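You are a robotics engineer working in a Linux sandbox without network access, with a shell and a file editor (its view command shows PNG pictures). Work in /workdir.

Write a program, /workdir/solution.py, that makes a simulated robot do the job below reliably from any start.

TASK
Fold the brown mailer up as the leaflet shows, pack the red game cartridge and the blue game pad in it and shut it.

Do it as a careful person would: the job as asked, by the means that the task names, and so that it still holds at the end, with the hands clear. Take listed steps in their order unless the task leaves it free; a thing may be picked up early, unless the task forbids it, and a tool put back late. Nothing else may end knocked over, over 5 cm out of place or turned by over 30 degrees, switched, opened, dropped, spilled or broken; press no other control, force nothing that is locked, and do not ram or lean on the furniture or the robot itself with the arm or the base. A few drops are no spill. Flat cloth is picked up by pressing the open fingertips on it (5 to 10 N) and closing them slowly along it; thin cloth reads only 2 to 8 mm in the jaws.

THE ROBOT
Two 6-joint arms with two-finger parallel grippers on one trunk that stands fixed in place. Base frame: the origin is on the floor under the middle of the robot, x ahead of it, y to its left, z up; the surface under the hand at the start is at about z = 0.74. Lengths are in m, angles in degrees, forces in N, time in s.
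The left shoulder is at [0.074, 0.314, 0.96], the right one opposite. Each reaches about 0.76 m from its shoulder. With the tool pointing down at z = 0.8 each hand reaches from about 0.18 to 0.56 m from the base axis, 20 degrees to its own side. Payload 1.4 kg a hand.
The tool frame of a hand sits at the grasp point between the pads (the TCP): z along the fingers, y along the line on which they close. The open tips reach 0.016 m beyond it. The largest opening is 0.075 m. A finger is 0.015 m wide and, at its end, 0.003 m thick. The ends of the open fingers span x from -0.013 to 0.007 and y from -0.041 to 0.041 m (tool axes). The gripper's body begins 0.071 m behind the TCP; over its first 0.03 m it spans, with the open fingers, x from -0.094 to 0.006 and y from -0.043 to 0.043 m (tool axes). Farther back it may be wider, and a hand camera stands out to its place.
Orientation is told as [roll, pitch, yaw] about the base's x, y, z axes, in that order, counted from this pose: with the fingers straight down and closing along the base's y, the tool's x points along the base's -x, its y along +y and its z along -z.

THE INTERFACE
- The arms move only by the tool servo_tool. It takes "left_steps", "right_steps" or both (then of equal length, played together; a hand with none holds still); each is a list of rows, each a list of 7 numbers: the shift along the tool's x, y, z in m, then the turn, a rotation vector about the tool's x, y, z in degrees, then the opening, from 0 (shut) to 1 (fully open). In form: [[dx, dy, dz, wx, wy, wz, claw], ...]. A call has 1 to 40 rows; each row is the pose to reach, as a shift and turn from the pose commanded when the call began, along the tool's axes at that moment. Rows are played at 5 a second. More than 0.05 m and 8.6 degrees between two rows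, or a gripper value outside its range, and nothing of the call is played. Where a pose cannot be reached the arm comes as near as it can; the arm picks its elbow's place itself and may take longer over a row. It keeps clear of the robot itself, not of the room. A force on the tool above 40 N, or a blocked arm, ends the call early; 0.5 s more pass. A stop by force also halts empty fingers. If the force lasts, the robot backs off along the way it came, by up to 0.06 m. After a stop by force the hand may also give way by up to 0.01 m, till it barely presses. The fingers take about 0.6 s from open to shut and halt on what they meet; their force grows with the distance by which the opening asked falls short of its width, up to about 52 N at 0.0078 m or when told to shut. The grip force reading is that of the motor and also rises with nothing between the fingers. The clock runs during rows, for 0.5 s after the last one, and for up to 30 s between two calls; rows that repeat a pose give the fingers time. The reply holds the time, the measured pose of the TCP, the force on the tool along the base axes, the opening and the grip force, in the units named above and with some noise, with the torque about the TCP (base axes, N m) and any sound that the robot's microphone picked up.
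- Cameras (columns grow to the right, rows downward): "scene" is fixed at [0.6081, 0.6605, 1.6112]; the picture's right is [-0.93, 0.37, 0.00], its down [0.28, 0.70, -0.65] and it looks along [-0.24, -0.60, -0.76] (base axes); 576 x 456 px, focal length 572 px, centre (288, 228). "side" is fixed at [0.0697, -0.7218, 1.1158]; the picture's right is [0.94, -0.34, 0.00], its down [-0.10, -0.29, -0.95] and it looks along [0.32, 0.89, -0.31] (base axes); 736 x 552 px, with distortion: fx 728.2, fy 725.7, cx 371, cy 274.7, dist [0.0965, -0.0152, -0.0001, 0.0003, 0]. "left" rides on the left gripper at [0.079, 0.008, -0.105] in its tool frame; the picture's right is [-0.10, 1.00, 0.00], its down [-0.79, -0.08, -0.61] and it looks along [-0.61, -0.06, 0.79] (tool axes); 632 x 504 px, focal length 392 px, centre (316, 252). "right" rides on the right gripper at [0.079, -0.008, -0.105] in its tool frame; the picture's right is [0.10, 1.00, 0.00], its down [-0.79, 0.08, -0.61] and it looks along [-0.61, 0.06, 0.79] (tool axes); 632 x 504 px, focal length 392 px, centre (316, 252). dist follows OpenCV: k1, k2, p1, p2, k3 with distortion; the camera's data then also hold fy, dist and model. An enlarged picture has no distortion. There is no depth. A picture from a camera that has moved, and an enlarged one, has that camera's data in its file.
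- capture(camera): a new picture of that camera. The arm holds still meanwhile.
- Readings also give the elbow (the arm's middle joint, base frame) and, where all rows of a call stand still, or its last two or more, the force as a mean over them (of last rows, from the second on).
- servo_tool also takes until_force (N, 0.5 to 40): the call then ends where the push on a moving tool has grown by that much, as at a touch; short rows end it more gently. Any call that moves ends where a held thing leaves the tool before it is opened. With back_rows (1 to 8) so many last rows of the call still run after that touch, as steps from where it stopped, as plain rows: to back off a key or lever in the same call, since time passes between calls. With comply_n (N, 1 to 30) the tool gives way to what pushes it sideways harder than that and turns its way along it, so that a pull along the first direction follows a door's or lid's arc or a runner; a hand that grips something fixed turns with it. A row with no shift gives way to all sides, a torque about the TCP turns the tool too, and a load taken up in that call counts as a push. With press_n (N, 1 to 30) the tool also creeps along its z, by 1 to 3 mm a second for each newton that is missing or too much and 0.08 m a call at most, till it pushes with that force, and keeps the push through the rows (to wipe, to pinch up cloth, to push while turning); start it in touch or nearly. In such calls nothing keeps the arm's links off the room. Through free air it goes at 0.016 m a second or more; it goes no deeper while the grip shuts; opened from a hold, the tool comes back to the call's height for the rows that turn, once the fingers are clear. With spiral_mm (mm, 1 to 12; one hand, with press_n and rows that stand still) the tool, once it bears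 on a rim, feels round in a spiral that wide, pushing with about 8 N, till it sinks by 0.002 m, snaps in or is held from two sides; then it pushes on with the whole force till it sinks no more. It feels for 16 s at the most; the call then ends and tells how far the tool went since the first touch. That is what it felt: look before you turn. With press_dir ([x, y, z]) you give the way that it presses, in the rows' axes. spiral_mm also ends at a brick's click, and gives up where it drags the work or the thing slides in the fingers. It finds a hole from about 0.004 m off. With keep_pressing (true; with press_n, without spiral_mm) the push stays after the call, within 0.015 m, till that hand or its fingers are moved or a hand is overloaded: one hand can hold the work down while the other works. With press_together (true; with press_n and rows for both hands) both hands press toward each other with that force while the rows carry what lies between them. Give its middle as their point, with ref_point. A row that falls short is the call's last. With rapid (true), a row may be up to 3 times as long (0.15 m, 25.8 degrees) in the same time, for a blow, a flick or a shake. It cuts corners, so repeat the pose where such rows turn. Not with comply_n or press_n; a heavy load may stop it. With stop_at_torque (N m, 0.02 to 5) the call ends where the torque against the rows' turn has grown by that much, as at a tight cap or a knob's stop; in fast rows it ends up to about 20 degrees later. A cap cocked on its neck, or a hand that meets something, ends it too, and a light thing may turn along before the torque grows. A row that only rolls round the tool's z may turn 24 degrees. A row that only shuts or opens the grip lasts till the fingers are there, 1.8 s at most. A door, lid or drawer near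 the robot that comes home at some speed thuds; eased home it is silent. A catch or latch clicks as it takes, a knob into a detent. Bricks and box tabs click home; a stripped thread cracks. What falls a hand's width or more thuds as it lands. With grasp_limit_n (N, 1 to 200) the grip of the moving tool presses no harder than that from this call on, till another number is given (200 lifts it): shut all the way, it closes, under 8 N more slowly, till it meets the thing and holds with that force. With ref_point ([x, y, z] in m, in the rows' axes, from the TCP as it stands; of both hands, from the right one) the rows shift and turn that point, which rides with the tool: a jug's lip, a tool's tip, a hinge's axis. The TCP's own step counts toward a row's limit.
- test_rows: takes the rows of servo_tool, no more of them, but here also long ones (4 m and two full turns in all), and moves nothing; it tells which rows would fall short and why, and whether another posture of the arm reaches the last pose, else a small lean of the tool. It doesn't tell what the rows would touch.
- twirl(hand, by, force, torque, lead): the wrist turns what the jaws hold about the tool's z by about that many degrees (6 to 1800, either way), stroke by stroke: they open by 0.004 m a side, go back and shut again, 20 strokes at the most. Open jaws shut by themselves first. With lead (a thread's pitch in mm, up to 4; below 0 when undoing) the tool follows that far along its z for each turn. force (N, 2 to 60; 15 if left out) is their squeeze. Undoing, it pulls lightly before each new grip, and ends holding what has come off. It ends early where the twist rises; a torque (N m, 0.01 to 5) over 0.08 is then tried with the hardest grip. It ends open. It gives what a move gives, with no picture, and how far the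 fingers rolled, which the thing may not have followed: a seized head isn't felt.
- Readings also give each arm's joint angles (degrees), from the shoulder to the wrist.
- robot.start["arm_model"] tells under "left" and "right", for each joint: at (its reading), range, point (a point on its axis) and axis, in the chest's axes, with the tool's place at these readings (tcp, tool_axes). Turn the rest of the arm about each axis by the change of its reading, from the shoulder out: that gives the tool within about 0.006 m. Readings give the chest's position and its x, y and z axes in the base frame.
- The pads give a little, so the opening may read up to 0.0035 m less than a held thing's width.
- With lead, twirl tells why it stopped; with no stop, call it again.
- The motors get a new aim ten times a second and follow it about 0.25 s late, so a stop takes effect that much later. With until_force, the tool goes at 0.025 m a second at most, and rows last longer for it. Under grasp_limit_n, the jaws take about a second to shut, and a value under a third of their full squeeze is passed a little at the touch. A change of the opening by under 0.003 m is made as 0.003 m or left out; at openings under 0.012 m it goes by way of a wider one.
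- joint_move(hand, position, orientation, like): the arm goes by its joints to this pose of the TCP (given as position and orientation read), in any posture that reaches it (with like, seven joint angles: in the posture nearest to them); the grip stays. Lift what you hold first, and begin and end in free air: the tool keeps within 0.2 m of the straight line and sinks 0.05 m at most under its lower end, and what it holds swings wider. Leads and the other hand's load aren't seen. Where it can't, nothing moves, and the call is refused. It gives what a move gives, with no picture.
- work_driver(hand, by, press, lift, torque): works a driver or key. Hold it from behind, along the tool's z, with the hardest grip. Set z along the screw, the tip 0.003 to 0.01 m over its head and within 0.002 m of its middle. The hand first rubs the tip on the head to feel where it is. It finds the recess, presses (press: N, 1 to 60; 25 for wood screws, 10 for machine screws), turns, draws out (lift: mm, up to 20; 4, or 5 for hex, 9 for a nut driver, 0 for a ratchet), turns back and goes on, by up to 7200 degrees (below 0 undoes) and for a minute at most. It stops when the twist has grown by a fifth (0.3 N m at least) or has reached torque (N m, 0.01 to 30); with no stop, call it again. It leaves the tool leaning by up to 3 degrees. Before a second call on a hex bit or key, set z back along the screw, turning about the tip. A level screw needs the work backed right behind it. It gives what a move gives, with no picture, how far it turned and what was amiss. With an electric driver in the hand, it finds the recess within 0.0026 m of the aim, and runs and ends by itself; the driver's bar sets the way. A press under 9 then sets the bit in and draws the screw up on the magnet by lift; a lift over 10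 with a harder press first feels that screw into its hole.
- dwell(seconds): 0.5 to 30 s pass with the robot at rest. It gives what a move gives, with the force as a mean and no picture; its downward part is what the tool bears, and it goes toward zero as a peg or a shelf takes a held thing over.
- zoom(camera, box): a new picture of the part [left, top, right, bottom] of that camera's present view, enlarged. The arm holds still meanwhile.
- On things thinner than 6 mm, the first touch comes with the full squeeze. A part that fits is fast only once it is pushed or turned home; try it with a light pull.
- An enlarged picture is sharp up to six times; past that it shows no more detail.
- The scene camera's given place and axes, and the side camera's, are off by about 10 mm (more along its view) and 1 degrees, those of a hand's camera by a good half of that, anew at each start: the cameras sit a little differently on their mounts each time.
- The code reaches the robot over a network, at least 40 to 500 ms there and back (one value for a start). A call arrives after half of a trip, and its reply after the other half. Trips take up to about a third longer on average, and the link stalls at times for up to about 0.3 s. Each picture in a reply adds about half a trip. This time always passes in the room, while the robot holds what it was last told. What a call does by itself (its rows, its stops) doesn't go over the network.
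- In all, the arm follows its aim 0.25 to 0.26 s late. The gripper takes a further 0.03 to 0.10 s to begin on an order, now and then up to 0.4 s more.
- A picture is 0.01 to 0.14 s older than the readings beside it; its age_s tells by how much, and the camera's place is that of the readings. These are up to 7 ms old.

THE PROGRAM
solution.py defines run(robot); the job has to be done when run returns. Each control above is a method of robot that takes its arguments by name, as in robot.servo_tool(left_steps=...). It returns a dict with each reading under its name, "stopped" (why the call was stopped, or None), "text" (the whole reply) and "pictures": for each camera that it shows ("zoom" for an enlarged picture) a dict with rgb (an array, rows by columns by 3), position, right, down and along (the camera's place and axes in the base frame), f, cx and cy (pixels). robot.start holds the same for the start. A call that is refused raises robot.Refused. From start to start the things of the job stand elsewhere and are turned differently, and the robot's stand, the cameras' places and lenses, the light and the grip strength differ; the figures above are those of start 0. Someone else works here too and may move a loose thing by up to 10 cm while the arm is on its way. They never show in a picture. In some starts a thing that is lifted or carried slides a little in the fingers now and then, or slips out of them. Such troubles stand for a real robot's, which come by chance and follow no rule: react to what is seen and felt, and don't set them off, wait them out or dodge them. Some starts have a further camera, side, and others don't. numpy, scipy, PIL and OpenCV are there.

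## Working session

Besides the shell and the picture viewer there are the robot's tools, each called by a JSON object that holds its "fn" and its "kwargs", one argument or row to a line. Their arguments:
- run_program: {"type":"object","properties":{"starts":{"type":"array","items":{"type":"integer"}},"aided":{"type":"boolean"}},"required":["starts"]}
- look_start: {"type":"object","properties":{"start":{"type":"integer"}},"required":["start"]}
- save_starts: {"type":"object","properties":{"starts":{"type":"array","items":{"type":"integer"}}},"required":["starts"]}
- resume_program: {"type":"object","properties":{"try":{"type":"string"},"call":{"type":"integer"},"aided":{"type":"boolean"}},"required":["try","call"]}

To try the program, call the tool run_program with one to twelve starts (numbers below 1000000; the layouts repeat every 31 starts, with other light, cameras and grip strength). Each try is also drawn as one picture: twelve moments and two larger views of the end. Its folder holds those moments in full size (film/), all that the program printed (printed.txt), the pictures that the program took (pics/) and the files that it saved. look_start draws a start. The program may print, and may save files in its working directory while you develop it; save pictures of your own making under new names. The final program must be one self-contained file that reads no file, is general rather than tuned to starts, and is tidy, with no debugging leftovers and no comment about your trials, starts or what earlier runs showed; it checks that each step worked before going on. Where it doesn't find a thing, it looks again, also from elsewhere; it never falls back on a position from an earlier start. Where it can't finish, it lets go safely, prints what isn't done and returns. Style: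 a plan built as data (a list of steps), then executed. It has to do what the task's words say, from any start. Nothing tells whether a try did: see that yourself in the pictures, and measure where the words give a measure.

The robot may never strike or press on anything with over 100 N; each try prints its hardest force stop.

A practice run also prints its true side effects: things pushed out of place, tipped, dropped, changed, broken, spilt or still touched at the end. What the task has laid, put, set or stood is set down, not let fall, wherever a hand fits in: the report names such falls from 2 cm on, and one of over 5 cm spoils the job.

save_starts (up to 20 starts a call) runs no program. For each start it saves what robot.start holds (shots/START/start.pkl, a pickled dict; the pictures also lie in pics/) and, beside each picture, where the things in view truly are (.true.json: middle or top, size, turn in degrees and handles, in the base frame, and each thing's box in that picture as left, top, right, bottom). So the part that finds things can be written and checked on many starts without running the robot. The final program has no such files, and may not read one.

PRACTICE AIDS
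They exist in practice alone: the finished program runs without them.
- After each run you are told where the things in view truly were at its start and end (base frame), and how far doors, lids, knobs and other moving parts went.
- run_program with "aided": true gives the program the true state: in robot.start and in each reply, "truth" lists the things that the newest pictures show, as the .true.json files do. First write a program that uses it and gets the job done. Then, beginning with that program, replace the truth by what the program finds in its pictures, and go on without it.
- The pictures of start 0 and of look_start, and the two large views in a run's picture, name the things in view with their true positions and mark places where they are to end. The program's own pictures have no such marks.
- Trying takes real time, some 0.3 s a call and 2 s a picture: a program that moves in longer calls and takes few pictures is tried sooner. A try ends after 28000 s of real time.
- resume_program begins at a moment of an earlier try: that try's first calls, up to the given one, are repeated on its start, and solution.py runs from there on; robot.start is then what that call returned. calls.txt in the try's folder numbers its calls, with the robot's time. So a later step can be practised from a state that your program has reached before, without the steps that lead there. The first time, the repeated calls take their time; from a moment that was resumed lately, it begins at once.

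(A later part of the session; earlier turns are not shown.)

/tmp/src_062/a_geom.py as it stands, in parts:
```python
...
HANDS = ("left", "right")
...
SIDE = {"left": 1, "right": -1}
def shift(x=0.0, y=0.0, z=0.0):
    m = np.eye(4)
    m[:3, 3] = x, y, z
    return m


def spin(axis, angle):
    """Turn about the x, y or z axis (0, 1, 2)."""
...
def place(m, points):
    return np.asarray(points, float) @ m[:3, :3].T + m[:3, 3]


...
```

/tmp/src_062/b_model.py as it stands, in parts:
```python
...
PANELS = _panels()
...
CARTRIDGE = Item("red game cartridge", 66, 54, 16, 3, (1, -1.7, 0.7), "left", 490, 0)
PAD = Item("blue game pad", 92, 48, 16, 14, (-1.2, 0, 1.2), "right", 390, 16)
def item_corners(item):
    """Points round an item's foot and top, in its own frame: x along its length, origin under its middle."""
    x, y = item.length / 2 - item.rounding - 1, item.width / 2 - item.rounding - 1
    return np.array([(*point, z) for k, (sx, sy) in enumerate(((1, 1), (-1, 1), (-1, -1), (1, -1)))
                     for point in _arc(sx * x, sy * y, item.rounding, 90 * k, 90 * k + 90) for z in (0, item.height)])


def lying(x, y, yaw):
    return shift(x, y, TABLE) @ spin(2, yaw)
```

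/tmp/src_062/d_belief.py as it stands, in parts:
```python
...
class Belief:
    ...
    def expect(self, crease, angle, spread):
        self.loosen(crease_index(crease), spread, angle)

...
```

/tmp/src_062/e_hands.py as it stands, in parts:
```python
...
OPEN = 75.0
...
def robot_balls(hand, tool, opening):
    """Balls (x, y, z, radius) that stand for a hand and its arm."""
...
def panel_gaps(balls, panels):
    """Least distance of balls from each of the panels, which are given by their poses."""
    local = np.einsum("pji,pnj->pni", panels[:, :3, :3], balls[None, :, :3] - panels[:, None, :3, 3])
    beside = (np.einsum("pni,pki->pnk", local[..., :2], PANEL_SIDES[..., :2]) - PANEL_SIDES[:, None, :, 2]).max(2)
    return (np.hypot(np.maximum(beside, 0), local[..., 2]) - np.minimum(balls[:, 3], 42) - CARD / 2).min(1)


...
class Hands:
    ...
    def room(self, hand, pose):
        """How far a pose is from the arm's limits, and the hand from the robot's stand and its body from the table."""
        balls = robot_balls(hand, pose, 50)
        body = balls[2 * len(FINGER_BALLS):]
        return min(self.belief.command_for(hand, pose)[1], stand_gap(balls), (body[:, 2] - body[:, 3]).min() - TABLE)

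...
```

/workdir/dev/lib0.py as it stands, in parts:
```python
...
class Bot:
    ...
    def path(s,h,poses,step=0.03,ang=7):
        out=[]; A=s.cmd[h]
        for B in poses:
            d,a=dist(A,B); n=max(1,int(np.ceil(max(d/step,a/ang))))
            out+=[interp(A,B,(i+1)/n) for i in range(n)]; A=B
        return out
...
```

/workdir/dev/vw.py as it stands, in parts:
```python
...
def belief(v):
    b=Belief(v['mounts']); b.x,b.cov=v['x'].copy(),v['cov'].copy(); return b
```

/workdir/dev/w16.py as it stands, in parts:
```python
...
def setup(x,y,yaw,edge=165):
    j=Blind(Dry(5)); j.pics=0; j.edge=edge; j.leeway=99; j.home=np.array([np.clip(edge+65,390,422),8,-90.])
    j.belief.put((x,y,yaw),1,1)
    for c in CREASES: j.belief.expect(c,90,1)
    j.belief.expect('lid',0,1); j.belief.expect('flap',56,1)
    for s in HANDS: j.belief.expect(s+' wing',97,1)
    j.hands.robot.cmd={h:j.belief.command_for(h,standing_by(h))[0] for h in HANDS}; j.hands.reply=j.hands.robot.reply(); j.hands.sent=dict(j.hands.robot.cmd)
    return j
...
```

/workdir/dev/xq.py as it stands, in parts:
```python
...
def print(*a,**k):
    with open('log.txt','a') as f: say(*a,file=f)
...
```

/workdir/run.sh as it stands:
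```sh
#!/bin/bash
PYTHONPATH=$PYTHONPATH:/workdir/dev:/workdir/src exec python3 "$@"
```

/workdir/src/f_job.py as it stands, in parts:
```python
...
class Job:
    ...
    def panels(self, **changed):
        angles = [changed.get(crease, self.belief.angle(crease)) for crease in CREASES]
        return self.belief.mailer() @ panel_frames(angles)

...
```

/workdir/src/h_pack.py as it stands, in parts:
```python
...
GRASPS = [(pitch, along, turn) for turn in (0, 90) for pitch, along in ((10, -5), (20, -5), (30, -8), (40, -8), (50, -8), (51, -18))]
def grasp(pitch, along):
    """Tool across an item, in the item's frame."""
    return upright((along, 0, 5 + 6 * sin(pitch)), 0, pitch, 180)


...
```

View /workdir/pics/m.png

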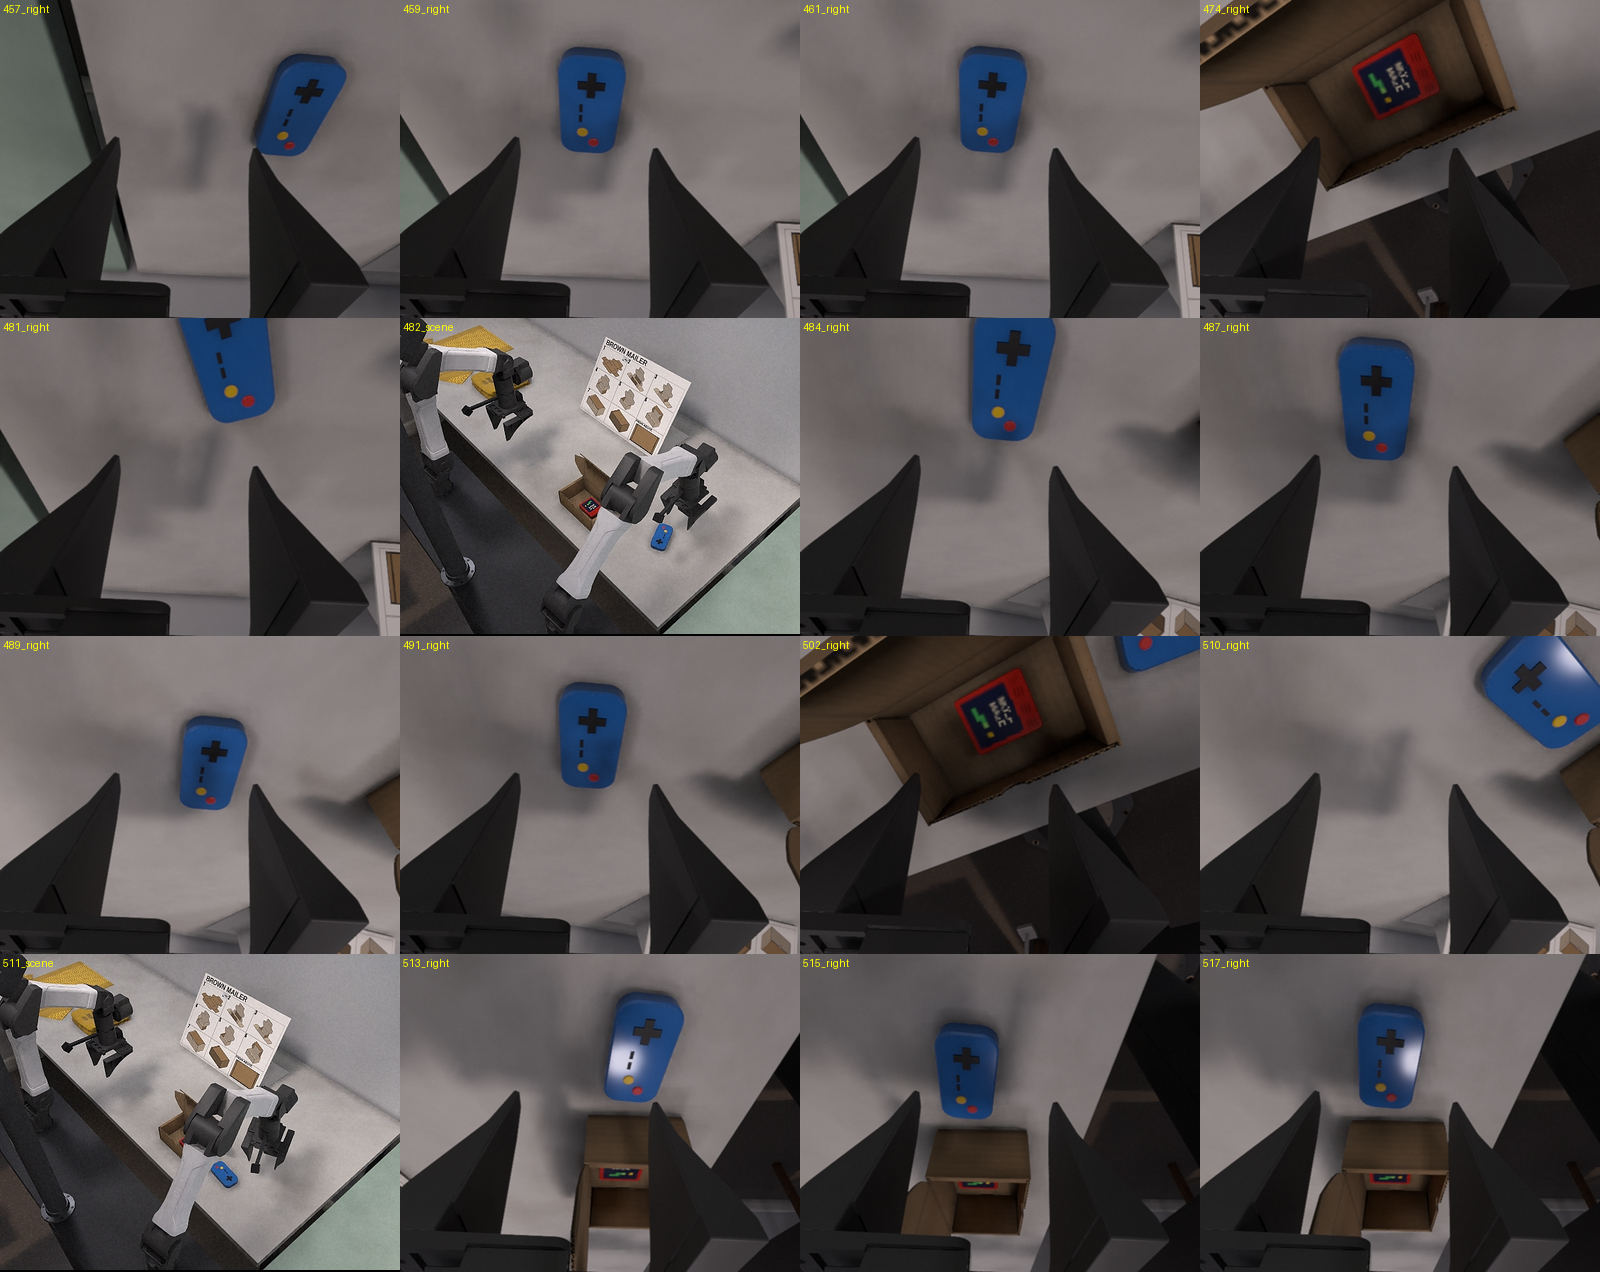

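```bash
cd /workdir && cat src/e_hands.py; grep -n "def " src/b_model.py src/g_fold.py src/i_shut.py
```

```text
from d_belief import *

# ---------------------------------------------------------------- moving the hands

OPEN = 75.0
TIP = 16.0
# A finger in slices: place along the tool's z, how far it reaches along -x, and its thickness.
FINGER = [(14.5, -6, 3), (8, -12, 4), (0, -20, 5.5), (-10, -29, 7), (-22, -40, 12), (-36, -62, 17), (-50, -97, 22)]


STIFFNESS = np.radians([80, 80, 80, 10, 10, 10]) * 1000

# A point of a hand's path: its pose, its opening (None: as before) and the force that its tips are to exert there.
Stop = namedtuple("Stop", "pose grip push", defaults=(None, (0, 0, 0)))


class Trouble(Exception):
    """A step cannot be done."""


def tip_levers(hand, q):
    """For each joint, the torque that balances a unit force of the tips along x, y and z."""
    frames = arm_frames(hand, q)
    tips = place(frames[-1], (0, 0, TIP))
    return np.array([np.cross(f[:3, axis], tips - f[:3, 3]) for f, (_, axis) in zip(frames, LINKS)])


def pushing(hand, command, force):
    """The command at which the soft joints hold the tips at this place against a force."""
    q = joints_for(hand, command)[0]
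    return arm_frames(hand, q + tip_levers(hand, q) @ force * (1 / STIFFNESS + JOINT_SAG / 1000))[-1]


def _hand_balls():
    finger = [(x, t / 2, z, t / 2) for z, far, t in FINGER
              for x in np.linspace(6 - t / 2, far + t / 2, 2 + int(-far / 16))]
    body = [(x, y, -74, 13) for x in np.linspace(-86, -6, 5) for y in (-31, -15.5, 0, 15.5, 31)]
    body += [(-46, 0, z, 31) for z in (-112, -140, -166)]
    body += [(x, 0, -125, 12) for x in (0, 25, 50)] + [(85, 0, -120, 20)]
    return np.array(finger), np.array(body, float)


FINGER_BALLS, BODY_BALLS = _hand_balls()


def robot_balls(hand, tool, opening):
    """Balls (x, y, z, radius) that stand for a hand and its arm."""
    finger = FINGER_BALLS + (0, opening / 2, 0, 0)
    balls = np.vstack([finger, finger * (1, -1, 1, 1), BODY_BALLS])
    balls[:, :3] = place(tool, balls[:, :3])
    frames = arm_frames(hand, joints_for(hand, tool)[0])
    elbow, wrist = place(frames[2], (0, 0, 60)), frames[3][:3, 3]
    arm = np.c_[np.vstack([np.linspace(elbow, wrist, 6), place(frames[4], [(0, 0, 0), (0, 0, 45)])]), (40, 40, 42, 46, 54, 60, 56, 32)]
    return np.vstack([balls, arm])


def hand_mask(picture, mount, opening):
    """The part of its camera's picture that a hand covers."""
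    slices = [[(x, opening / 2 + y, z) for x in (6, far) for y in (0, t)] for z, far, t in [(TIP, -6, 3), *FINGER]]
    parts = [np.array(a + b) * (1, side, 1) for a, b in zip(slices, slices[1:]) for side in (1, -1)]
    mask = np.zeros(picture["rgb"].shape[:2], np.uint8)
    for part in parts + [[(x, y, z) for x in (-5, -98) for y in (-45, 45) for z in (-58, -85)]]:
        cv2.fillConvexPoly(mask, cv2.convexHull(np.int32(pixels(picture, place(inverse(mount), part)))), 1)
    return grown(mask, 6)


def stand_gap(balls):
    """Least distance of balls from the robot's stand, a beam with a post under each shoulder."""
    x, y, z, radius = balls.T
    beam = np.hypot(np.maximum(x - 170, 0), np.maximum(z - 870, 0))
    post = np.hypot(np.maximum(np.hypot(x - 60, abs(y) - 300) - 60, 0), np.maximum(z - 1020, 0))
    return (np.minimum(beam, post) - radius).min()


def _panel_sides():
    sides = np.tile([0, 0, 1e3], (len(PANELS), 16, 1))
    for i, (*_, outline) in enumerate(PANELS.values()):
        hull = cv2.convexHull(np.float32(outline))[:, 0]
        out = unit(np.roll(hull, -1, 0) - hull)[:, ::-1] * (1, -1)
        sides[i, :len(hull)] = np.c_[out, (out * hull).sum(1)]
    return sides


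PANEL_SIDES = _panel_sides()


def panel_gaps(balls, panels):
    """Least distance of balls from each of the panels, which are given by their poses."""
    local = np.einsum("pji,pnj->pni", panels[:, :3, :3], balls[None, :, :3] - panels[:, None, :3, 3])
    beside = (np.einsum("pni,pki->pnk", local[..., :2], PANEL_SIDES[..., :2]) - PANEL_SIDES[:, None, :, 2]).max(2)
    return (np.hypot(np.maximum(beside, 0), local[..., 2]) - np.minimum(balls[:, 3], 42) - CARD / 2).min(1)


def ball_gap(a, b):
    return (norm(a[:, None, :3] - b[None, :, :3]) - a[:, None, 3] - b[None, :, 3]).min()


class Hands:
    """Moves the hands to true poses: the errors that the belief knows of are taken out of each command."""

    def __init__(self, robot, belief):
        self.robot, self.belief, self.reply, self.clicks = robot, belief, robot.start, 0
        self.sent = {hand: read_pose(self.reply, hand) for hand in HANDS}
        self.grip = {hand: min(self.opening(hand), OPEN) for hand in HANDS}
        self.limit, self.adrift = dict.fromkeys(HANDS, 200), set()

    def opening(self, hand):
        return self.reply[hand + "_opening"] * 1000

    def reading(self, hand):
        return read_pose(self.reply, hand)

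    def pose(self, hand):
        return self.belief.true_tool(hand, self.reading(hand))

    def bearing(self, hand):
        """The true pose of a hand that pushes on something, and the force of its tips."""
        q = joints_for(hand, self.reading(hand))[0]
        torques = (joints_for(hand, self.sent[hand])[0] - q) * STIFFNESS
        trust = 1 / np.array([4, 4, 4, 1, 1, 1])
        force = np.linalg.lstsq(tip_levers(hand, q) * trust[:, None], torques * trust, rcond=None)[0]
        return self.belief.true_tool(hand, arm_frames(hand, q - torques * JOINT_SAG / 1000)[-1]), force

    def aim(self, hand):
        return self.belief.true_tool(hand, self.sent[hand])

    def balls(self, hand):
        return robot_balls(hand, self.pose(hand), self.opening(hand))

    def room(self, hand, pose):
        """How far a pose is from the arm's limits, and the hand from the robot's stand and its body from the table."""
        balls = robot_balls(hand, pose, 50)
        body = balls[2 * len(FINGER_BALLS):]
        return min(self.belief.command_for(hand, pose)[1], stand_gap(balls), (body[:, 2] - body[:, 3]).min() - TABLE)

    def _commands(self, hand, stops):
        """The commanded pose and opening for each of the stops; a stop is a pose or a Stop."""
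        commands, grip = [], self.grip[hand]
        for stop in stops:
            pose, opening, push = stop if isinstance(stop, Stop) else Stop(stop)
            grip = grip if opening is None else opening
            command, room = self.belief.command_for(hand, pose)
            if room < 0:
                raise Trouble(f"the {hand} hand cannot reach {np.round(pose[:3, 3])}")
            pushes = (pushing(hand, command, np.multiply(push, part)) for part in (1, 0.85, 0.7, 0.5, 0.25) if any(push))
            allowed = (aim for aim in pushes if joints_for(hand, aim)[1] > 0 and stand_gap(robot_balls(hand, aim, grip)) > -4)
            commands.append((next(allowed, command), grip))
        return commands

    def _rows(self, hand, commands, pace):
        """The way through commands in short steps."""
        rows, last, grip = [], self.sent[hand], self.grip[hand]
        for command, opening in commands:
            way = twist(inverse(last) @ command)
            count = int(max(norm(way[:3]) / pace, norm(way[3:]) / min(7.5, pace / 2), abs(opening - grip) / (2.5 * pace))) + 1
            rows += [(between(last, command, k / count), grip + (opening - grip) * k / count) for k in range(1, count + 1)]
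            last, grip = command, opening
        return rows

    def move(self, paths, pace=12.0, rest=1, **options):
        """Play paths for one hand or both; pace is in mm a row. Card that slips from the fingers does not end them."""
        commands = {hand: self._commands(hand, stops) for hand, stops in paths.items()}
        for _ in range(4):
            commands = self._play({hand: self._rows(hand, way, pace) for hand, way in commands.items()}, rest, options)
            if not commands:
                return
        raise Trouble("the fingers keep losing their hold")

    def _play(self, rows, rest, options):
        """Send rows to the robot. Gives what is left of them, for both hands, if the fingers lost hold of something."""
        count = max(map(len, rows.values())) + rest
        rows = {hand: (r + r[-1:] * count)[:count] for hand, r in rows.items()}
        for first in range(0, count, 40):
            steps = {hand + "_steps": [[*(twist(inverse(self.sent[hand]) @ command) / (1e3, 1e3, 1e3, 1, 1, 1)).tolist(),
                                        float(np.clip(grip / OPEN, 0, 1))] for command, grip in r[first:first + 40]]
                     for hand, r in rows.items()}
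            self.hear(self.robot.servo_tool(**steps, **options))
            stopped = self.reply["stopped"]
            if stopped:
                done = min(first + int((re.findall(r"row (\d+)", stopped) or [1])[0]), count) - 1
                left = {hand: rows[hand][done:] if hand in rows else [(self.sent[hand], self.grip[hand])] for hand in HANDS}
                self.sent, self.adrift = {hand: self.reading(hand) for hand in HANDS}, set(HANDS)
                self.grip = {hand: left[hand][0][1] for hand in HANDS}
                if "left the tool" not in stopped:
                    raise Trouble(stopped.split(";")[0])
                return left
            short = re.search(r"(left|right) hand out of reach.*?row (\d+)", self.reply["text"])
            for hand, r in rows.items():
                self.sent[hand], self.grip[hand] = r[first:first + (int(short[2]) if short else 40)][-1]
            if short:
                self.adrift.add(short[1])
                if any(norm((r[-1][0] - self.sent[hand])[:3, 3]) > 25 for hand, r in rows.items()):
                    raise Trouble(f"the {short[1]} arm was in its own way")
                break
        return None

    def anchor(self, hand):
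        """In free air, make sure of the commanded pose again after the robot has cut a move short."""
        if hand in self.adrift:
            self.adrift.remove(hand)
            self.sent[hand] = self.reading(hand)
            self.hear(self.robot.joint_move(hand=hand, position=self.reply[hand + "_position"],
                                            orientation=self.reply[hand + "_orientation"], like=self.reply[hand + "_joint angles"]))

    def hear(self, reply):
        self.reply = reply
        self.clicks += "click" in reply["text"]

    def wait(self, seconds):
        self.hear(self.robot.dwell(seconds=seconds))

    def go(self, hand, *stops, limit=200, **options):
        """Move one hand; limit is the most that its fingers may squeeze."""
        if limit != self.limit[hand]:
            options["grasp_limit_n"] = self.limit[hand] = limit
        self.move({hand: stops}, **options)

    def set_grip(self, hand, opening, **options):
        self.go(hand, Stop(self.aim(hand), opening), **{"pace": 30, "rest": 3, **options})

    def settle(self, hand, pose, within=1.0, tries=3, most=25.0):
        """Lead the command past the pose until the soft arm has really got there."""
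        for _ in range(tries):
            now, aim = self.pose(hand), self.aim(hand)
            if norm(pose[:3, 3] - now[:3, 3]) < within and norm(twist(inverse(now) @ pose)[3:]) < within:
                return
            lead = aim[:3, 3] - now[:3, 3]
            aim[:3, :3] = pose[:3, :3] @ now[:3, :3].T @ aim[:3, :3]
            aim[:3, 3] = pose[:3, 3] + lead * min(1, most / (norm(lead) + 1e-6))
            self.go(hand, aim)

    def lead(self, hand, pose):
        """The shift and turn by which the command runs ahead of a pose that the hand has got to."""
        return self.aim(hand) @ inverse(pose)

    def snap(self, camera):
        return self.robot.capture(camera=camera)["pictures"][camera]
src/b_model.py:10:def _arc(x, y, radius, start, end):
src/b_model.py:14:def _panels():
src/b_model.py:46:def panel_frames(angles):
src/b_model.py:56:def carried_by(crease):
src/b_model.py:61:def _panel_map():
src/b_model.py:71:def panel_at(points):
src/b_model.py:78:def _rims(spacing=4.0):
src/b_model.py:104:def item_corners(item):
src/b_model.py:111:def lying(x, y, yaw):
src/g_fold.py:14:def rest_angle(peak):
src/g_fold.py:19:def down(pose, force, grip=None):
src/g_fold.py:24:    def __init__(self, robot):
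src/g_fold.py:30:    def arrive(self, hand, pose, opening):
src/g_fold.py:47:    def approach(self, hand, pose, opening, away=None):
src/g_fold.py:52:    def roomiest(self, hand, choices, poses):
src/g_fold.py:56:    def press(self, hand, spot, yaw, lean, toward, opening, force):
src/g_fold.py:65:    def press_flat(self, panel, x, y, yaw, lean, toward, opening, force):
src/g_fold.py:73:    def pinch(self, hand, pose, thickness=CARD):
src/g_fold.py:80:    def wall_grip(self, wall, along, radius, angle, camera, pitch, slope=66):
src/g_fold.py:83:    def hold_wall(self, hand, wall, along, radius, pitch, upright_at=89):
src/g_fold.py:99:    def hold_side(self, side):
src/g_fold.py:110:    def sweep(self, hand, crease, path, start, end, push, most, step, tip=(0, 0, TIP), inward=0.0):
src/g_fold.py:129:    def hand_at(self, panel):
src/g_fold.py:133:    def fold_flat(self, name, along, reach, peak, seconds):
src/g_fold.py:169:    def bend_front(self):
src/g_fold.py:190:    def raise_back(self):
src/g_fold.py:207:    def across(self):
src/g_fold.py:211:    def lay_across(self):
src/g_fold.py:215:    def turn_to_robot(self):
src/g_fold.py:219:    def bring_home(self, exactly):
src/g_fold.py:234:    def ride_on(self, hand, tab, way):
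src/g_fold.py:244:    def drag_paths(self, start, goal):
src/g_fold.py:255:    def drag(self, start, goal):
src/g_fold.py:279:    def lead_by_front(self, start, goal):
src/g_fold.py:303:    def bend_back(self, hand):
src/g_fold.py:321:    def tab_pose(self, name, angle, radius, height, stance, **changed):
src/g_fold.py:332:    def fold_ear(self, side, wall):
src/g_fold.py:346:    def astride(self, side, z, opening, x=CARD / 2, slope=90, force=(0, 0), lean=0):
src/g_fold.py:352:    def raise_side(self, side):
src/g_fold.py:370:    def curl(self, side, start, lean):
src/g_fold.py:378:    def roll_side(self, side):
src/g_fold.py:392:    def locked(self, side):
src/g_fold.py:396:    def squeeze_side(self, side):
src/g_fold.py:415:    def press_top(self, side):
src/g_fold.py:424:    def fold_side(self, side):
src/g_fold.py:434:    def check_side(self, side):
src/i_shut.py:9:    def fold_wing(self, side):
src/i_shut.py:23:    def bend_flap(self, hand):
src/i_shut.py:28:        def cage(angle, above=0):
src/i_shut.py:41:    def on_lid(self, hand, x, z, slope, opening, force=0.0):
src/i_shut.py:46:    def wedge(lid, flap, off=0.0):
src/i_shut.py:54:    def back_up(self, hand):
src/i_shut.py:65:    def shut_lid(self, hand):
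src/i_shut.py:93:    def check_shut(self):
```

```bash
cd /workdir && sed -n '/def bring_home/,/def turn_to_robot/p' src/g_fold.py | head -150; sed -n '/^Item/,/^PAD/p' src/b_model.py; sed -n '/^def robot_balls/,/^def ball_gap/p' src/b_model.py; grep -n -B1 -A14 "^HAND_BALLS\|^FINGER" src/b_model.py | head -60; cat dev/w16.py
```

```text
    def bring_home(self, exactly):
        """Move the mailer to where it is worked on, unless it lies about there or its lid hangs over the front wall."""
        if self.home is None or self.belief.angle("lid") > 20:
            return
        distance, angle = (12, 4) if exactly else (30, 10)
        for slack in (1, 1, 1, 1.3, 1.6, 2, 2):
            start = self.belief.x[:3].copy()
            goal = np.r_[self.home[:2], start[2] + wrap(self.home[2] - start[2])]
            if norm(goal[:2] - start[:2]) < slack * distance and abs(goal[2] - start[2]) < slack * angle:
                return
            self.let_go()
            (self.drag if self.belief.angle("front") < 45 else self.lead_by_front)(start, goal)
            self.look(self.worker)
        raise Trouble("the mailer cannot be brought into place")

    def ride_on(self, hand, tab, way):
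        """Poses of the fingers on a tab of the flat blank as it goes its way, or None if they cannot reach."""
        if min(place(lying(*pose), tab)[0] for pose in way) < self.edge + 5:
            return None
        for yaw, lean, toward in DRAG_STANCES:
            path = [upright(place(lying(*pose), tab), yaw * SIDE[hand], lean, toward * SIDE[hand]) for pose in way]
            if all(self.hands.room(hand, off @ pose) > 4 for pose in path[::3] for off in (shift(-20, 0, -12), shift(z=25))):
                return path
        return None

    def drag_paths(self, start, goal):
        """For both hands, poses that slide the flat blank toward a goal; it turns as far as the arms reach."""
        for turn in (1, 0.6, 0.3, 0):
            way = np.linspace(start, start + (goal - start) * (1, 1, turn), 10)
            apart = lambda tabs: min(place(spin(2, yaw), np.subtract(*tabs))[1] for yaw in way[:, 2])
            rides = {(hand, tab): self.ride_on(hand, tab, way) for hand in HANDS for tab in TABS}
            pairs = [tabs for tabs in permutations(TABS, 2) if apart(tabs) > 130 and all(map(rides.get, zip(HANDS, tabs)))]
            if pairs:
                return {hand: rides[hand, tab] for hand, tab in zip(HANDS, max(pairs, key=apart))}, way[-1]
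        raise Trouble("the mailer is out of reach")

    def drag(self, start, goal):
        """Slide the flat blank with the shut fingertips of both hands."""
        hands, (paths, goal) = self.hands, self.drag_paths(start, goal)
        tip = lambda pose: place(pose, (0, 0, TIP)) * (1, 1, 0)
        pull = lambda a, b: Stop(b, None, 2.5 * unit(tip(b) - tip(a)) - (0, 0, 5))
        pulls = {hand: list(map(pull, path, path[1:])) for hand, path in paths.items()}
        self.travel("right", shift(z=25) @ paths["right"][0], 0)
        self.hold = Hold("right", shift(z=25) @ paths["right"][0], 0, False)
        self.arrive("left", shift(z=25) @ paths["left"][0], 0)
        self.hold = None
        hands.move({hand: [shift(z=4) @ path[0], down(path[0], 5)] for hand, path in paths.items()}, pace=7)
        touch = {hand: tip(hands.bearing(hand)[0]) - tip(path[0]) for hand, path in paths.items()}
        lag = lambda hand: tip(paths[hand][-1]) + touch[hand] - tip(hands.bearing(hand)[0])
        hands.move(pulls, pace=10)
        lead = dict.fromkeys(HANDS, 0)
        for _ in range(3):
            self.note("left", f"drag {[lag(h)[:2] for h in HANDS]} {[hands.bearing(h)[1] for h in HANDS]} goal {goal}")  # dev
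            if max(norm(lag(hand)) for hand in HANDS) > 5:
                lead = {hand: np.clip(lead[hand] + lag(hand), -25, 25) for hand in HANDS}
                hands.move({hand: [pulls[hand][-1]._replace(pose=shift(*lead[hand]) @ paths[hand][-1])] for hand in HANDS}, pace=8)
        self.belief.put(goal - (lag("left") + lag("right")) / 2, 14, 6)
        hands.move({hand: [hands.pose(hand), shift(z=40) @ hands.pose(hand)] for hand in HANDS})
        self.stand_by("right")

    def lead_by_front(self, start, goal):
        """Take the mailer by its front wall and slide it toward a goal, as far as an arm reaches."""
        way, best = np.linspace(start, goal, 10), []
        for hand, camera, pitch in product(HANDS, (1, -1), (20, 35, 5)):
            grip = self.wall_grip("front", 0, 36, self.belief.angle("front"), camera, pitch)
            poses = [grip @ shift(z=-40)] + [lying(*pose) @ inverse(lying(*start)) @ grip for pose in way]
            rooms = np.minimum.accumulate([self.hands.room(hand, pose) for pose in poses])[1:]
            best.append(((rooms > 4).sum(), min(rooms[rooms > 4].min(initial=25), 25) - abs(pitch - 20), hand, grip))
        count, _, hand, grip = max(best, key=lambda choice: choice[:2])
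        if count < 2:
            raise Trouble("the mailer is out of reach")
        way = way[:count]
        self.approach(hand, grip, 24)
        self.pinch(hand, grip)
        held = inverse(self.belief.mailer()) @ self.hands.pose(hand)
        self.hands.go(hand, *[lying(*pose) @ held for pose in way])
        self.hands.settle(hand, lying(*way[-1]) @ held, 2)
        mailer = self.hands.pose(hand) @ inverse(held)
        self.belief.put((*mailer[:2, 3], atan2(mailer[1, 0], mailer[0, 0])), 4, 2)
        self.hold = self.hold._replace(pose=self.hands.aim(hand))
        self.let_go()

    # ------------------------------------------------------------ the front faces the robot

    def bend_back(self, hand):
        """Take the back wall by its ear and bend it far over."""
        side, peak = OUTWARD[hand], 130
        grip = lambda angle, along=104: self.wall_grip("back", along * side, 35, angle, side, -32)
        angle = self.belief.angle("back")
        angle = max(angle, (angle + 66) / 2 - 2)
        self.approach(hand, grip(angle), 32, (grip(angle, 146) - grip(angle))[:3, 3])
        self.hands.settle(hand, grip(angle), 1.5)
        self.pinch(hand, grip(max(angle, 66)))
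        self.hands.go(hand, *[down(grip(a), 2) for a in np.linspace(max(angle, 66), peak, 9)], pace=10)
        self.note(hand, "bent")  # dev
        self.hands.wait(6)
        self.hands.go(hand, *map(grip, np.linspace(peak, 76, 6)))
        self.hold = self.hold._replace(pose=grip(76))
        self.let_go()
        self.belief.expect("back", rest_angle(peak), 4)
        self.belief.jostle(5, 3)

    def tab_pose(self, name, angle, radius, height, stance, **changed):
        """Shut fingers behind a tab on the side of an upright panel. Their stance is the bearing and the size
        of their lean and the bearing of the camera, all counted like the tab's angle."""
        parent, (x, _), _, _ = PANELS[name]
        panel, hinge = self.panels(**changed)[PANEL[parent]], PANELS[parent][1][1]
        out, up, inward = panel[:3, 0] * np.sign(x), panel[:3, 1] * np.sign(hinge), panel[:3, 2]
        toward = lambda a: cos(a) * out + sin(a) * inward
        bearing, lean, camera = (np.interp(angle, (0, 140), ends) for ends in zip(*stance))
        return pointing(place(panel, (x, hinge + np.sign(hinge) * height, 0)) + radius * toward(angle),
                        cos(lean) * up + sin(lean) * toward(bearing), toward(camera))

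    def fold_ear(self, side, wall):
        name, peak = f"{side} {wall} ear", 131
        stance = {"back": ((28, 54, 92), (72, 50, 140)), "front": ((5, 32, -10), (15, 36, 15))}[wall]
        over = lambda a, radius=31, height=36: self.tab_pose(name, a, radius, height, stance)
        behind = min(self.belief.angle(name), 40) - 19
        self.approach(side, over(behind, 40), 0, (over(behind + 5, 62, 50) - over(behind, 40))[:3, 3])
        crease = self.crease(name, np.sign(PANELS[wall][1][1]) * 85)
        self.note(side, "behind", crease)  # dev
        self.sweep(side, crease, over, behind, peak, 1.8, 3, 40)
        self.hands.wait(4)
        self.hands.go(side, *map(over, np.linspace(peak, 55, 5)), over(55, 40, 80), pace=16, rest=0)
        self.belief.expect(name, rest_angle(peak + 14), 8)
        self.note(side, "ear")  # dev

    def astride(self, side, z, opening, x=CARD / 2, slope=90, force=(0, 0), lean=0):
        """The open fingers over a side wall that leans out so far, with the outer tip at (x, z) of its crease."""
        crease = self.crease(side + " outer wall", -14) @ spin(1, lean)
        pose = beside(crease, x, z, slope, self.near_side(crease), np.interp(z, (25, 60), (26, 38)), opening)
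        return Stop(pose, opening, crease[:3, :3] @ (force[0], 0, force[1]))

    def raise_side(self, side):
        """Tip the mailer, slip a finger under one side and lift that side upright."""
        hands, (holder, held, weight, _) = self.hands, self.hold
        crease = self.crease(side + " outer wall", -14)
        far_edge = crease @ shift(-166.6, 0, -CARD / 2)
        tipped = lambda angle, force: down(far_edge @ spin(1, -angle) @ inverse(far_edge) @ held, force)
        at = lambda x, z, slope=35, pitch=0: beside(crease, x, z, slope, self.near_side(crease), pitch)
        over = lambda a: at(*polar(98, a, 3), np.interp(a, (20, 92), (35, 70)), np.interp(a, (20, 80), (0, 38)))
        self.arrive(side, at(150, 30), 0)
        hands.go(holder, *[tipped(a, 2) for a in (0, 5, 10)], pace=6)
        self.note(side, "tipped", crease)  # dev
        hands.go(side, at(130, 11), over(6), pace=8)
        hands.move({holder: [tipped(10, 2), tipped(5, 2), tipped(0, 3), tipped(0, weight)],
                    side: [down(over(a), -1) for a in (12, 18, 24, 30)]}, pace=6, rest=0)
        self.note(side, "lifted", crease)  # dev
        self.belief.expect(side + " outer wall", 45, 20)
        self.sweep(side, crease, over, 30, 92, 1.1, 2, 32)
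Item = namedtuple("Item", "name length width height rounding tint hand farthest level")
CARTRIDGE = Item("red game cartridge", 66, 54, 16, 3, (1, -1.7, 0.7), "left", 490, 0)
PAD = Item("blue game pad", 92, 48, 16, 14, (-1.2, 0, 1.2), "right", 390, 16)
import sys; sys.path[:0]=['/workdir/src','/workdir/dev']
from dry2 import *
def setup(x,y,yaw,edge=165):
    j=Blind(Dry(5)); j.pics=0; j.edge=edge; j.leeway=99; j.home=np.array([np.clip(edge+65,390,422),8,-90.])
    j.belief.put((x,y,yaw),1,1)
    for c in CREASES: j.belief.expect(c,90,1)
    j.belief.expect('lid',0,1); j.belief.expect('flap',56,1)
    for s in HANDS: j.belief.expect(s+' wing',97,1)
    j.hands.robot.cmd={h:j.belief.command_for(h,standing_by(h))[0] for h in HANDS}; j.hands.reply=j.hands.robot.reply(); j.hands.sent=dict(j.hands.robot.cmd)
    return j
if __name__=='__main__':
  for yaw in (-98,-94,-90,-86,-82):
    for x in (365,380,397,410,420):
        out=''
        for y in (-20,-5,8,23,36):
            j=setup(x,y,yaw)
            behind=lambda y: j.belief.mailer() @ pointing((0, y, 34), (0.93, 0.12, 0.35), (0, -1, 0))
            pre=shift(*j.belief.mailer()[:3,:3]@(20,12,12))@behind(66)
            try: j.back_up('right'); r='ok'
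            except Trouble as e: r='NO'
            out+=f' | {r} {j.hands.room("right",pre):.0f} {j.gaps("right",pre,0).round()}'
        print(yaw,x,out)
```

```bash
cd /workdir && cat dev/dry2.py; sed -n '20,56p;205,218p' src/g_fold.py; sed -n '/def find_item/,/^    def \|^def /p' src/c_see.py; cat runs/073_start181/pics/517_right.json
```

```text
"""dry2.py starts...: the whole plan on a kinematic stand-in"""
import sys; sys.path[:0]=['/workdir/src','/workdir/dev']
from xq import *
from builtins import print
import io, contextlib, traceback
class Dry:
    Refused=RuntimeError
    def __init__(s,start):
        s.start=dict(pickle.load(open(f'/workdir/shots/{start}/start.pkl','rb'))); s.t=0; s.pics=s.start['pictures']
        s.cmd={h:read_pose(s.start,h) for h in HANDS}; s.op={h:75. for h in HANDS}; s.start.update(s.reply())
    def reply(s):
        r=dict(stopped=None,text='click',time_s=round(s.t,1),pictures=s.pics)
        for h in HANDS:
            m=s.cmd[h]@DOWN
            r.update({h+'_position':m[:3,3]/1000,h+'_orientation':Rotation.from_matrix(m[:3,:3]).as_euler('xyz',degrees=True),h+'_contact_force':[0,0,0],h+'_ft_torque':[0,0,0],h+'_opening':max(s.op[h],4.5)/1000,h+'_gripper_force':0})
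        return r
    def servo_tool(s,**kw):
        for h in HANDS:
            if h+'_steps' in kw:
                rows=kw[h+'_steps']; n=len(rows); last=np.eye(4)
                for r in rows:
                    m=motion(np.multiply(r[:6],(1e3,1e3,1e3,1,1,1))); d=twist(inverse(last)@m); last=m
                    assert norm(d[:3])<=50 and norm(d[3:])<=8.6,d
                s.cmd[h]=s.cmd[h]@m; s.op[h]=rows[-1][6]*75
        s.t+=n/5+0.8; return s.reply()
    def dwell(s,seconds): s.t+=seconds; return s.reply()
    def capture(s,camera): s.t+=.5; return s.reply()
def truths(n):
    T={}
    for c in ('left','right','scene'):
        T.update({t['name']:t for t in json.load(open(f'/workdir/shots/{n}/pics/000_{c}.true.json'))['things']})
    return T
EDGE={11:390,27:345,4:320,17:320,24:320}
class Blind(Worker):
    def note(j,*a): pass
    def view(j,camera):
        j.hands.snap(camera); j.pics+=1
        class V:
            def table_edge(v): return j.E
            def find_mailer(v,*a): return j.M
            def find_item(v,item): return j.places.get(item,j.I[item]) if item not in j.moved else j.moved[item]
        return V()
    def glance(j,h,doubtful=()):
        j.view(h); j.belief.cov[:22,:22]=np.eye(22)*.3; return .9
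    def carry(j,item,*s,**o): j.hands.go(item.hand,*s,**o)
    def set_down(j,item,pose,lead,opening):
        super().set_down(item,pose,lead,opening); j.moved[item]=pose@inverse(j.heldp)
    def pick(j,item,where,way):
        j.heldp=super().pick(item,where,way); j.log.append(f'{item.name[:3]}{way}'); return j.heldp
    def check_packed(j,item): j.overlook(item.hand,j.spot(0,-10,20),230)
def trial(n,edge=None,yaw=None,until=99):
    T=truths(n); j=Blind(Dry(n)); t=T['brown mailer']; j.pics=0; j.log=[]; j.moved={}
    j.E=edge or EDGE.get(n,165); j.M=np.array([t['centre'][0]*1000,t['centre'][1]*1000,t['yaw'] if yaw is None else yaw])
    j.I={i:lying(T[i.name]['centre'][0]*1000,T[i.name]['centre'][1]*1000,T[i.name]['yaw']+90) if i.name in T else lying(420,330*SIDE[i.hand],0) for i in (CARTRIDGE,PAD)}
    t0=time.process_time(); bad=[]
    for k,step in enumerate(PLAN[:until]):
        try: j.leeway=99; j.attempt(step)
        except Trouble as e:
            fr=[f.name for f in traceback.extract_tb(e.__traceback__)][2:5]; bad.append(f'{k} {step.name}: {e} {fr}')
            if k<4: break
            j.hold=None; j.hands.robot.cmd={h:standing_by(h) for h in HANDS}; j.hands.reply=j.hands.robot.reply(); j.hands.sent=dict(j.hands.robot.cmd)
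    print(n,j.M,f't={j.hands.robot.t:.0f} pics={j.pics} cpu={time.process_time()-t0:.0f}',j.log,{i.name[:3]:m[:2,3].round() for i,m in j.moved.items()} if until<9 else '',*['\n    '+b for b in bad],flush=True)
    return j
if __name__=='__main__':
    for n in sys.argv[2:] or range(31): trial(int(n),until=int(sys.argv[1]))
    return Stop(pose, grip, (0, 0, -force))


class Folder(Job):
    def __init__(self, robot):
        super().__init__(robot)
        self.home, self.leeway, self.failures, self.clicks_before = None, 2.0, 0, {}

    # ------------------------------------------------------------ holding the mailer

    def arrive(self, hand, pose, opening):
        """Travel exactly to a pose near the mailer, and see from there that it has not moved."""
        self.worker, was, hold = hand, self.belief.mailer(), self.hold
        if not self.hold:
            self.stand_by(OTHER[hand])
        self.travel(hand, pose, opening)
        self.hands.settle(hand, pose, 1.5)
        self.belief.jostle(1.5, 0.5, 0.5)
        quality = self.glance(hand)
        if quality is not None and quality <= FITS:
            self.look(hand)
        if self.hold is not hold or norm((self.belief.mailer() @ inverse(was) @ pose - pose)[:3, 3]) > self.leeway:
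            raise Shifted
        if quality is not None and quality <= FITS:
            self.travel(hand, pose, opening)
            self.hands.settle(hand, pose, 1.5)

    def approach(self, hand, pose, opening, away=None):
        """Arrive short of a pose, and go on to it."""
        self.arrive(hand, pose @ shift(z=-40) if away is None else shift(*away) @ pose, opening)
        self.hands.go(hand, pose, pace=8)

    def roomiest(self, hand, choices, poses):
        """The choice whose poses keep the arm farthest from its limits."""
        return max(choices, key=lambda choice: min(self.hands.room(hand, pose) for pose in poses(choice)))

    def press(self, hand, spot, yaw, lean, toward, opening, force):
    # ------------------------------------------------------------ moving the mailer

    def across(self):
        """Where the flat blank is worked on: its length across the robot, turned the nearer way."""
        return np.array([np.clip(self.edge + 70, 360, 445), 0, 180 * round(self.heading() / 180)])

    def lay_across(self):
        self.home = self.across()
        self.bring_home(exactly=True)

    def turn_to_robot(self):
        self.home = np.array([np.clip(self.edge + 65, 390, 422), 8, -90])
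        self.bring_home(exactly=True)

    def find_item(self, item):
        """Pose of an item that lies on the table in view, or None. Glare next to its colour may be part of it."""
        ways, corners = np.array([(cos(a), sin(a)) for a in range(0, 360, 15)]).T, item_corners(item)
        for seed in self.blobs(self.tinted(item), 620):
            middle = self.on_plane(seed.mean(0)[None], TABLE + item.height / 2)[0]
            per_mm = self.picture["f"] / norm(middle - self.camera[:3, 3])
            near = np.zeros(self.card.shape, np.uint8)
            near = cv2.circle(near, seed.mean(0).astype(int).tolist(), int(item.length * per_mm), 1, -1) > 0
            glare = self.shade[..., 0] > np.percentile(self.shade[..., 0][near], 65) + 0.22
            for mask in (self.tinted(item, 0.25), self.tinted(item, 0.25) | glare):
                labels = cv2.connectedComponents(np.uint8(~grown(~grown(near & mask, 2), 2)))[1]
                blob = np.argwhere(labels == labels[seed[0, 1], seed[0, 0]])[:, ::-1]
                middle, extent = self.on_plane(blob.mean(0)[None], TABLE + item.height / 2)[0], (blob @ ways).max(0)
                misfit = lambda p: np.r_[(self.project(place(lying(*p[:3]), corners)) @ ways).max(0) + p[3] - extent, p[3]]
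                fit = min((least_squares(misfit, (*middle[:2], yaw, 0), loss="cauchy") for yaw in (0, 45, 90, 135)), key=lambda fit: fit.cost)
                self.last = np.percentile(abs(fit.fun), 85) / per_mm, fit.x[3] / per_mm  # dev
                self.fit = fit.x, blob  # dev
                if np.percentile(abs(fit.fun), 85) < 1 + 1.2 * per_mm and abs(fit.x[3]) < 1.5 + 1.5 * per_mm:
                    return lying(*fit.x[:3])
        return None

    def find_mailer(self, frames, yaws, share=0.85):
{"position": [0.3947, -0.2692, 0.9228], "right": [-0.9985, -0.0014, -0.0537], "down": [-0.0408, 0.6709, 0.7405], "along": [0.035, 0.7416, -0.6699], "f": 392.3, "cx": 316.0, "cy": 252.0, "age_s": 0.094}
```

```bash
cd /workdir && cat > dev/w22.py <<'EOF'
import sys; sys.path[:0]=['/workdir/src','/workdir/dev']
from w16 import *
def boxed(x,y,yaw,edge=165):
    j=setup(x,y,yaw,edge); j.belief.expect('flap',40,1)
    for s in HANDS: j.belief.expect(s+' wing',0,1)
    return j
if __name__=='__main__':
    j=boxed(395,16,-90)
    where=lying(402,-154,84)
    for flip in (0,180):
        for way in GRASPS[:6]:
            p=where@spin(2,flip)@grasp(*way[:2]); b=robot_balls('right',p,OPEN); g=panel_gaps(b,j.panels())
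            print(flip,way,round(j.hands.room('right',p),1),round(g.min(),1),list(PANELS)[g.argmin()],p[:3,0].round(2))
EOF
./run.sh dev/w22.py
```

```text
0 (10, -5, 0) 57.6 -9.9 right wing [-0.1 -1.  -0.2]
0 (20, -5, 0) 54.9 -4.2 right wing [-0.1 -0.9 -0.3]
0 (30, -8, 0) 51.1 11.0 right wing [-0.1 -0.9 -0.5]
0 (40, -8, 0) 38.4 27.6 right wing [-0.1 -0.8 -0.6]
0 (50, -8, 0) 11.9 45.7 right wing [-0.1 -0.6 -0.8]
0 (51, -18, 0) 9.2 57.4 right wing [-0.1 -0.6 -0.8]
180 (10, -5, 0) -0.6 8.9 lid [ 0.1  1.  -0.2]
180 (20, -5, 0) -6.1 6.9 lid [ 0.1  0.9 -0.3]
180 (30, -8, 0) -12.7 -13.9 lid [ 0.1  0.9 -0.5]
180 (40, -8, 0) -19.6 -32.0 flap [ 0.1  0.8 -0.6]
180 (50, -8, 0) -27.2 -31.9 lid [ 0.1  0.6 -0.8]
180 (51, -18, 0) -28.8 -32.1 lid [ 0.1  0.6 -0.8]
```

```bash
cd /workdir && cat > dev/w23.py <<'EOF'
import sys; sys.path[:0]=['/workdir/src','/workdir/dev']
from w22 import *
j=boxed(395,8,-90); P=j.panels()
for item in (PAD,CARTRIDGE):
  h=item.hand; print(item.name)
  for yaw in (90,60,120,30,150,0):
    print(' yaw',yaw)
    for x in (360,390,420):
        out=''
        for d in (115,125,135,150,165,180,200):
            where=lying(x,8+d*SIDE[h],yaw)
            c=place(where,item_corners(item)); 
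            if abs(c[:,1]-8).min()<85: out+='       -     '; continue
            best=None
            for way in GRASPS:
                if way[2] and item.length>=OPEN-6: continue
                for flip in (0,180):
                    ps=[shift(z=z)@where@spin(2,way[2]+flip)@grasp(*way[:2]) for z in (0,25)]
                    r=min(j.hands.room(h,p) for p in ps); g=min(panel_gaps(robot_balls(h,p,OPEN),P).min() for p in ps)
                    s=min(r,g,8)
                    if best is None or s>best[0]: best=(s,way)
            out+=f' {best[0]:4.0f}({best[1][0]},{best[1][2]:2d}) '
        print('  ',x,out)
EOF
./run.sh dev/w23.py
```

```text
blue game pad
 yaw 90
   360        -            -         8(20, 0)     8(10, 0)     8(10, 0)     8(10, 0)     8(10, 0) 
   390        -            -         8(51, 0)     8(50, 0)     8(40, 0)     8(30, 0)     8(10, 0) 
   420        -            -         8(50, 0)     8(40, 0)     8(30, 0)     8(30, 0)     8(20, 0) 
 yaw 60
   360        -            -         8(30, 0)     8(30, 0)     8(20, 0)     8(10, 0)     8(10, 0) 
   390        -            -         8(40, 0)     8(30, 0)     8(30, 0)     8(20, 0)     8(10, 0) 
   420        -            -         8(40, 0)     8(40, 0)     8(30, 0)     8(30, 0)     8(20, 0) 
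 yaw 120
   360        -            -         8(10, 0)     8(10, 0)     8(10, 0)     8(10, 0)     8(10, 0) 
   390        -            -        -5(10, 0)     1(30, 0)     8(10, 0)     8(10, 0)     8(10, 0) 
   420        -            -        -2(50, 0)    -2(40, 0)     2(10, 0)     8(10, 0)     8(10, 0) 
 yaw 30
   360        -         8(50, 0)     8(40, 0)     8(20, 0)     8(10, 0)     8(10, 0)     8(10, 0) 
   390        -         8(51, 0)     8(40, 0)     8(30, 0)     8(20, 0)     8(20, 0)     8(20, 0) 
   420        -         8(51, 0)     8(40, 0)     8(40, 0)     8(40, 0)     8(40, 0)     8(30, 0) 
 yaw 150
   360        -        -7(51, 0)    -5(10, 0)     7(10, 0)     8(10, 0)     8(10, 0)     8(10, 0) 
   390        -        -5(51, 0)    -5(10, 0)    -6(10, 0)     5(20, 0)     8(10, 0)     8(10, 0) 
   420        -        -5(51, 0)    -7(51, 0)   -10(30, 0)    -6(51, 0)     4(51, 0)     8(10, 0) 
 yaw 0
   360    -4(20, 0)    -5(50, 0)     1(50, 0)     8(20, 0)     8(20, 0)     8(20, 0)     8(10, 0) 
   390    -2(30, 0)    -7(51, 0)    -3(51, 0)     8(30, 0)     8(30, 0)     8(30, 0)     8(10, 0) 
   420    -2(50, 0)    -9(40, 0)    -8(40, 0)     6(50, 0)     8(50, 0)     8(50, 0)     8(10, 0) 
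red game cartridge
 yaw 90
   360        -         8(20, 0)     8(20, 0)     8(10, 0)     8(10, 0)     8(10, 0)     8(10, 0) 
   390        -         8(51, 0)     8(51, 0)     8(50, 0)     8(40, 0)     8(10, 0)     8(10, 0) 
   420        -         8(50, 0)     8(50, 0)     8(40, 0)     8(30, 0)     8(30, 0)     8(20, 0) 
 yaw 60
   360        -         8(30, 0)     8(10, 0)     8(10, 0)     8(10, 0)     8(10, 0)     8(10, 0) 
   390        -         8(51,90)     8(40,90)     8(30,90)     8(10, 0)     8(10, 0)     8(10, 0) 
   420        -         8(51,90)     8(40,90)     8(40,90)     8(40,90)     8(10, 0)     8(10, 0) 
 yaw 120
   360        -         8(30, 0)     8(30, 0)     8(30, 0)     8(20, 0)     8(10, 0)     8(10, 0) 
   390        -         8(50, 0)     8(40, 0)     8(30, 0)     8(30, 0)     8(20, 0)     8(10, 0) 
   420        -         8(50, 0)     8(40, 0)     8(40, 0)     8(30, 0)     8(30, 0)     8(20, 0) 
 yaw 30
   360        -         8(30,90)     8(30,90)     8(30,90)     8(10, 0)     8(10, 0)     8(10, 0) 
   390        -         8(50,90)     8(40,90)     8(30,90)     8(30,90)     8(10, 0)     8(10, 0) 
   420        -         8(50,90)     8(40,90)     8(40,90)     8(30,90)     8(30,90)     8(10, 0) 
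 yaw 150
   360        -         8(50, 0)     8(40, 0)     8(20, 0)     8(10, 0)     8(10, 0)     8(10, 0) 
   390        -         8(51, 0)     8(40, 0)     8(30, 0)     8(20, 0)     8(20, 0)     8(20, 0) 
   420        -         8(51, 0)     8(40, 0)     8(40, 0)     8(40, 0)     8(40, 0)     8(30, 0) 
 yaw 0
   360     8(30,90)     8(20,90)     8(20,90)     8(20, 0)     8(20, 0)     8(20, 0)     8(10, 0) 
   390    -1(51,90)     8(51,90)     8(51,90)     8(50,90)     8(30, 0)     8(30, 0)     8(10, 0) 
   420     8(51,90)     8(50,90)     8(50,90)     8(40,90)     8(50, 0)     8(50, 0)     8(10, 0) 
```

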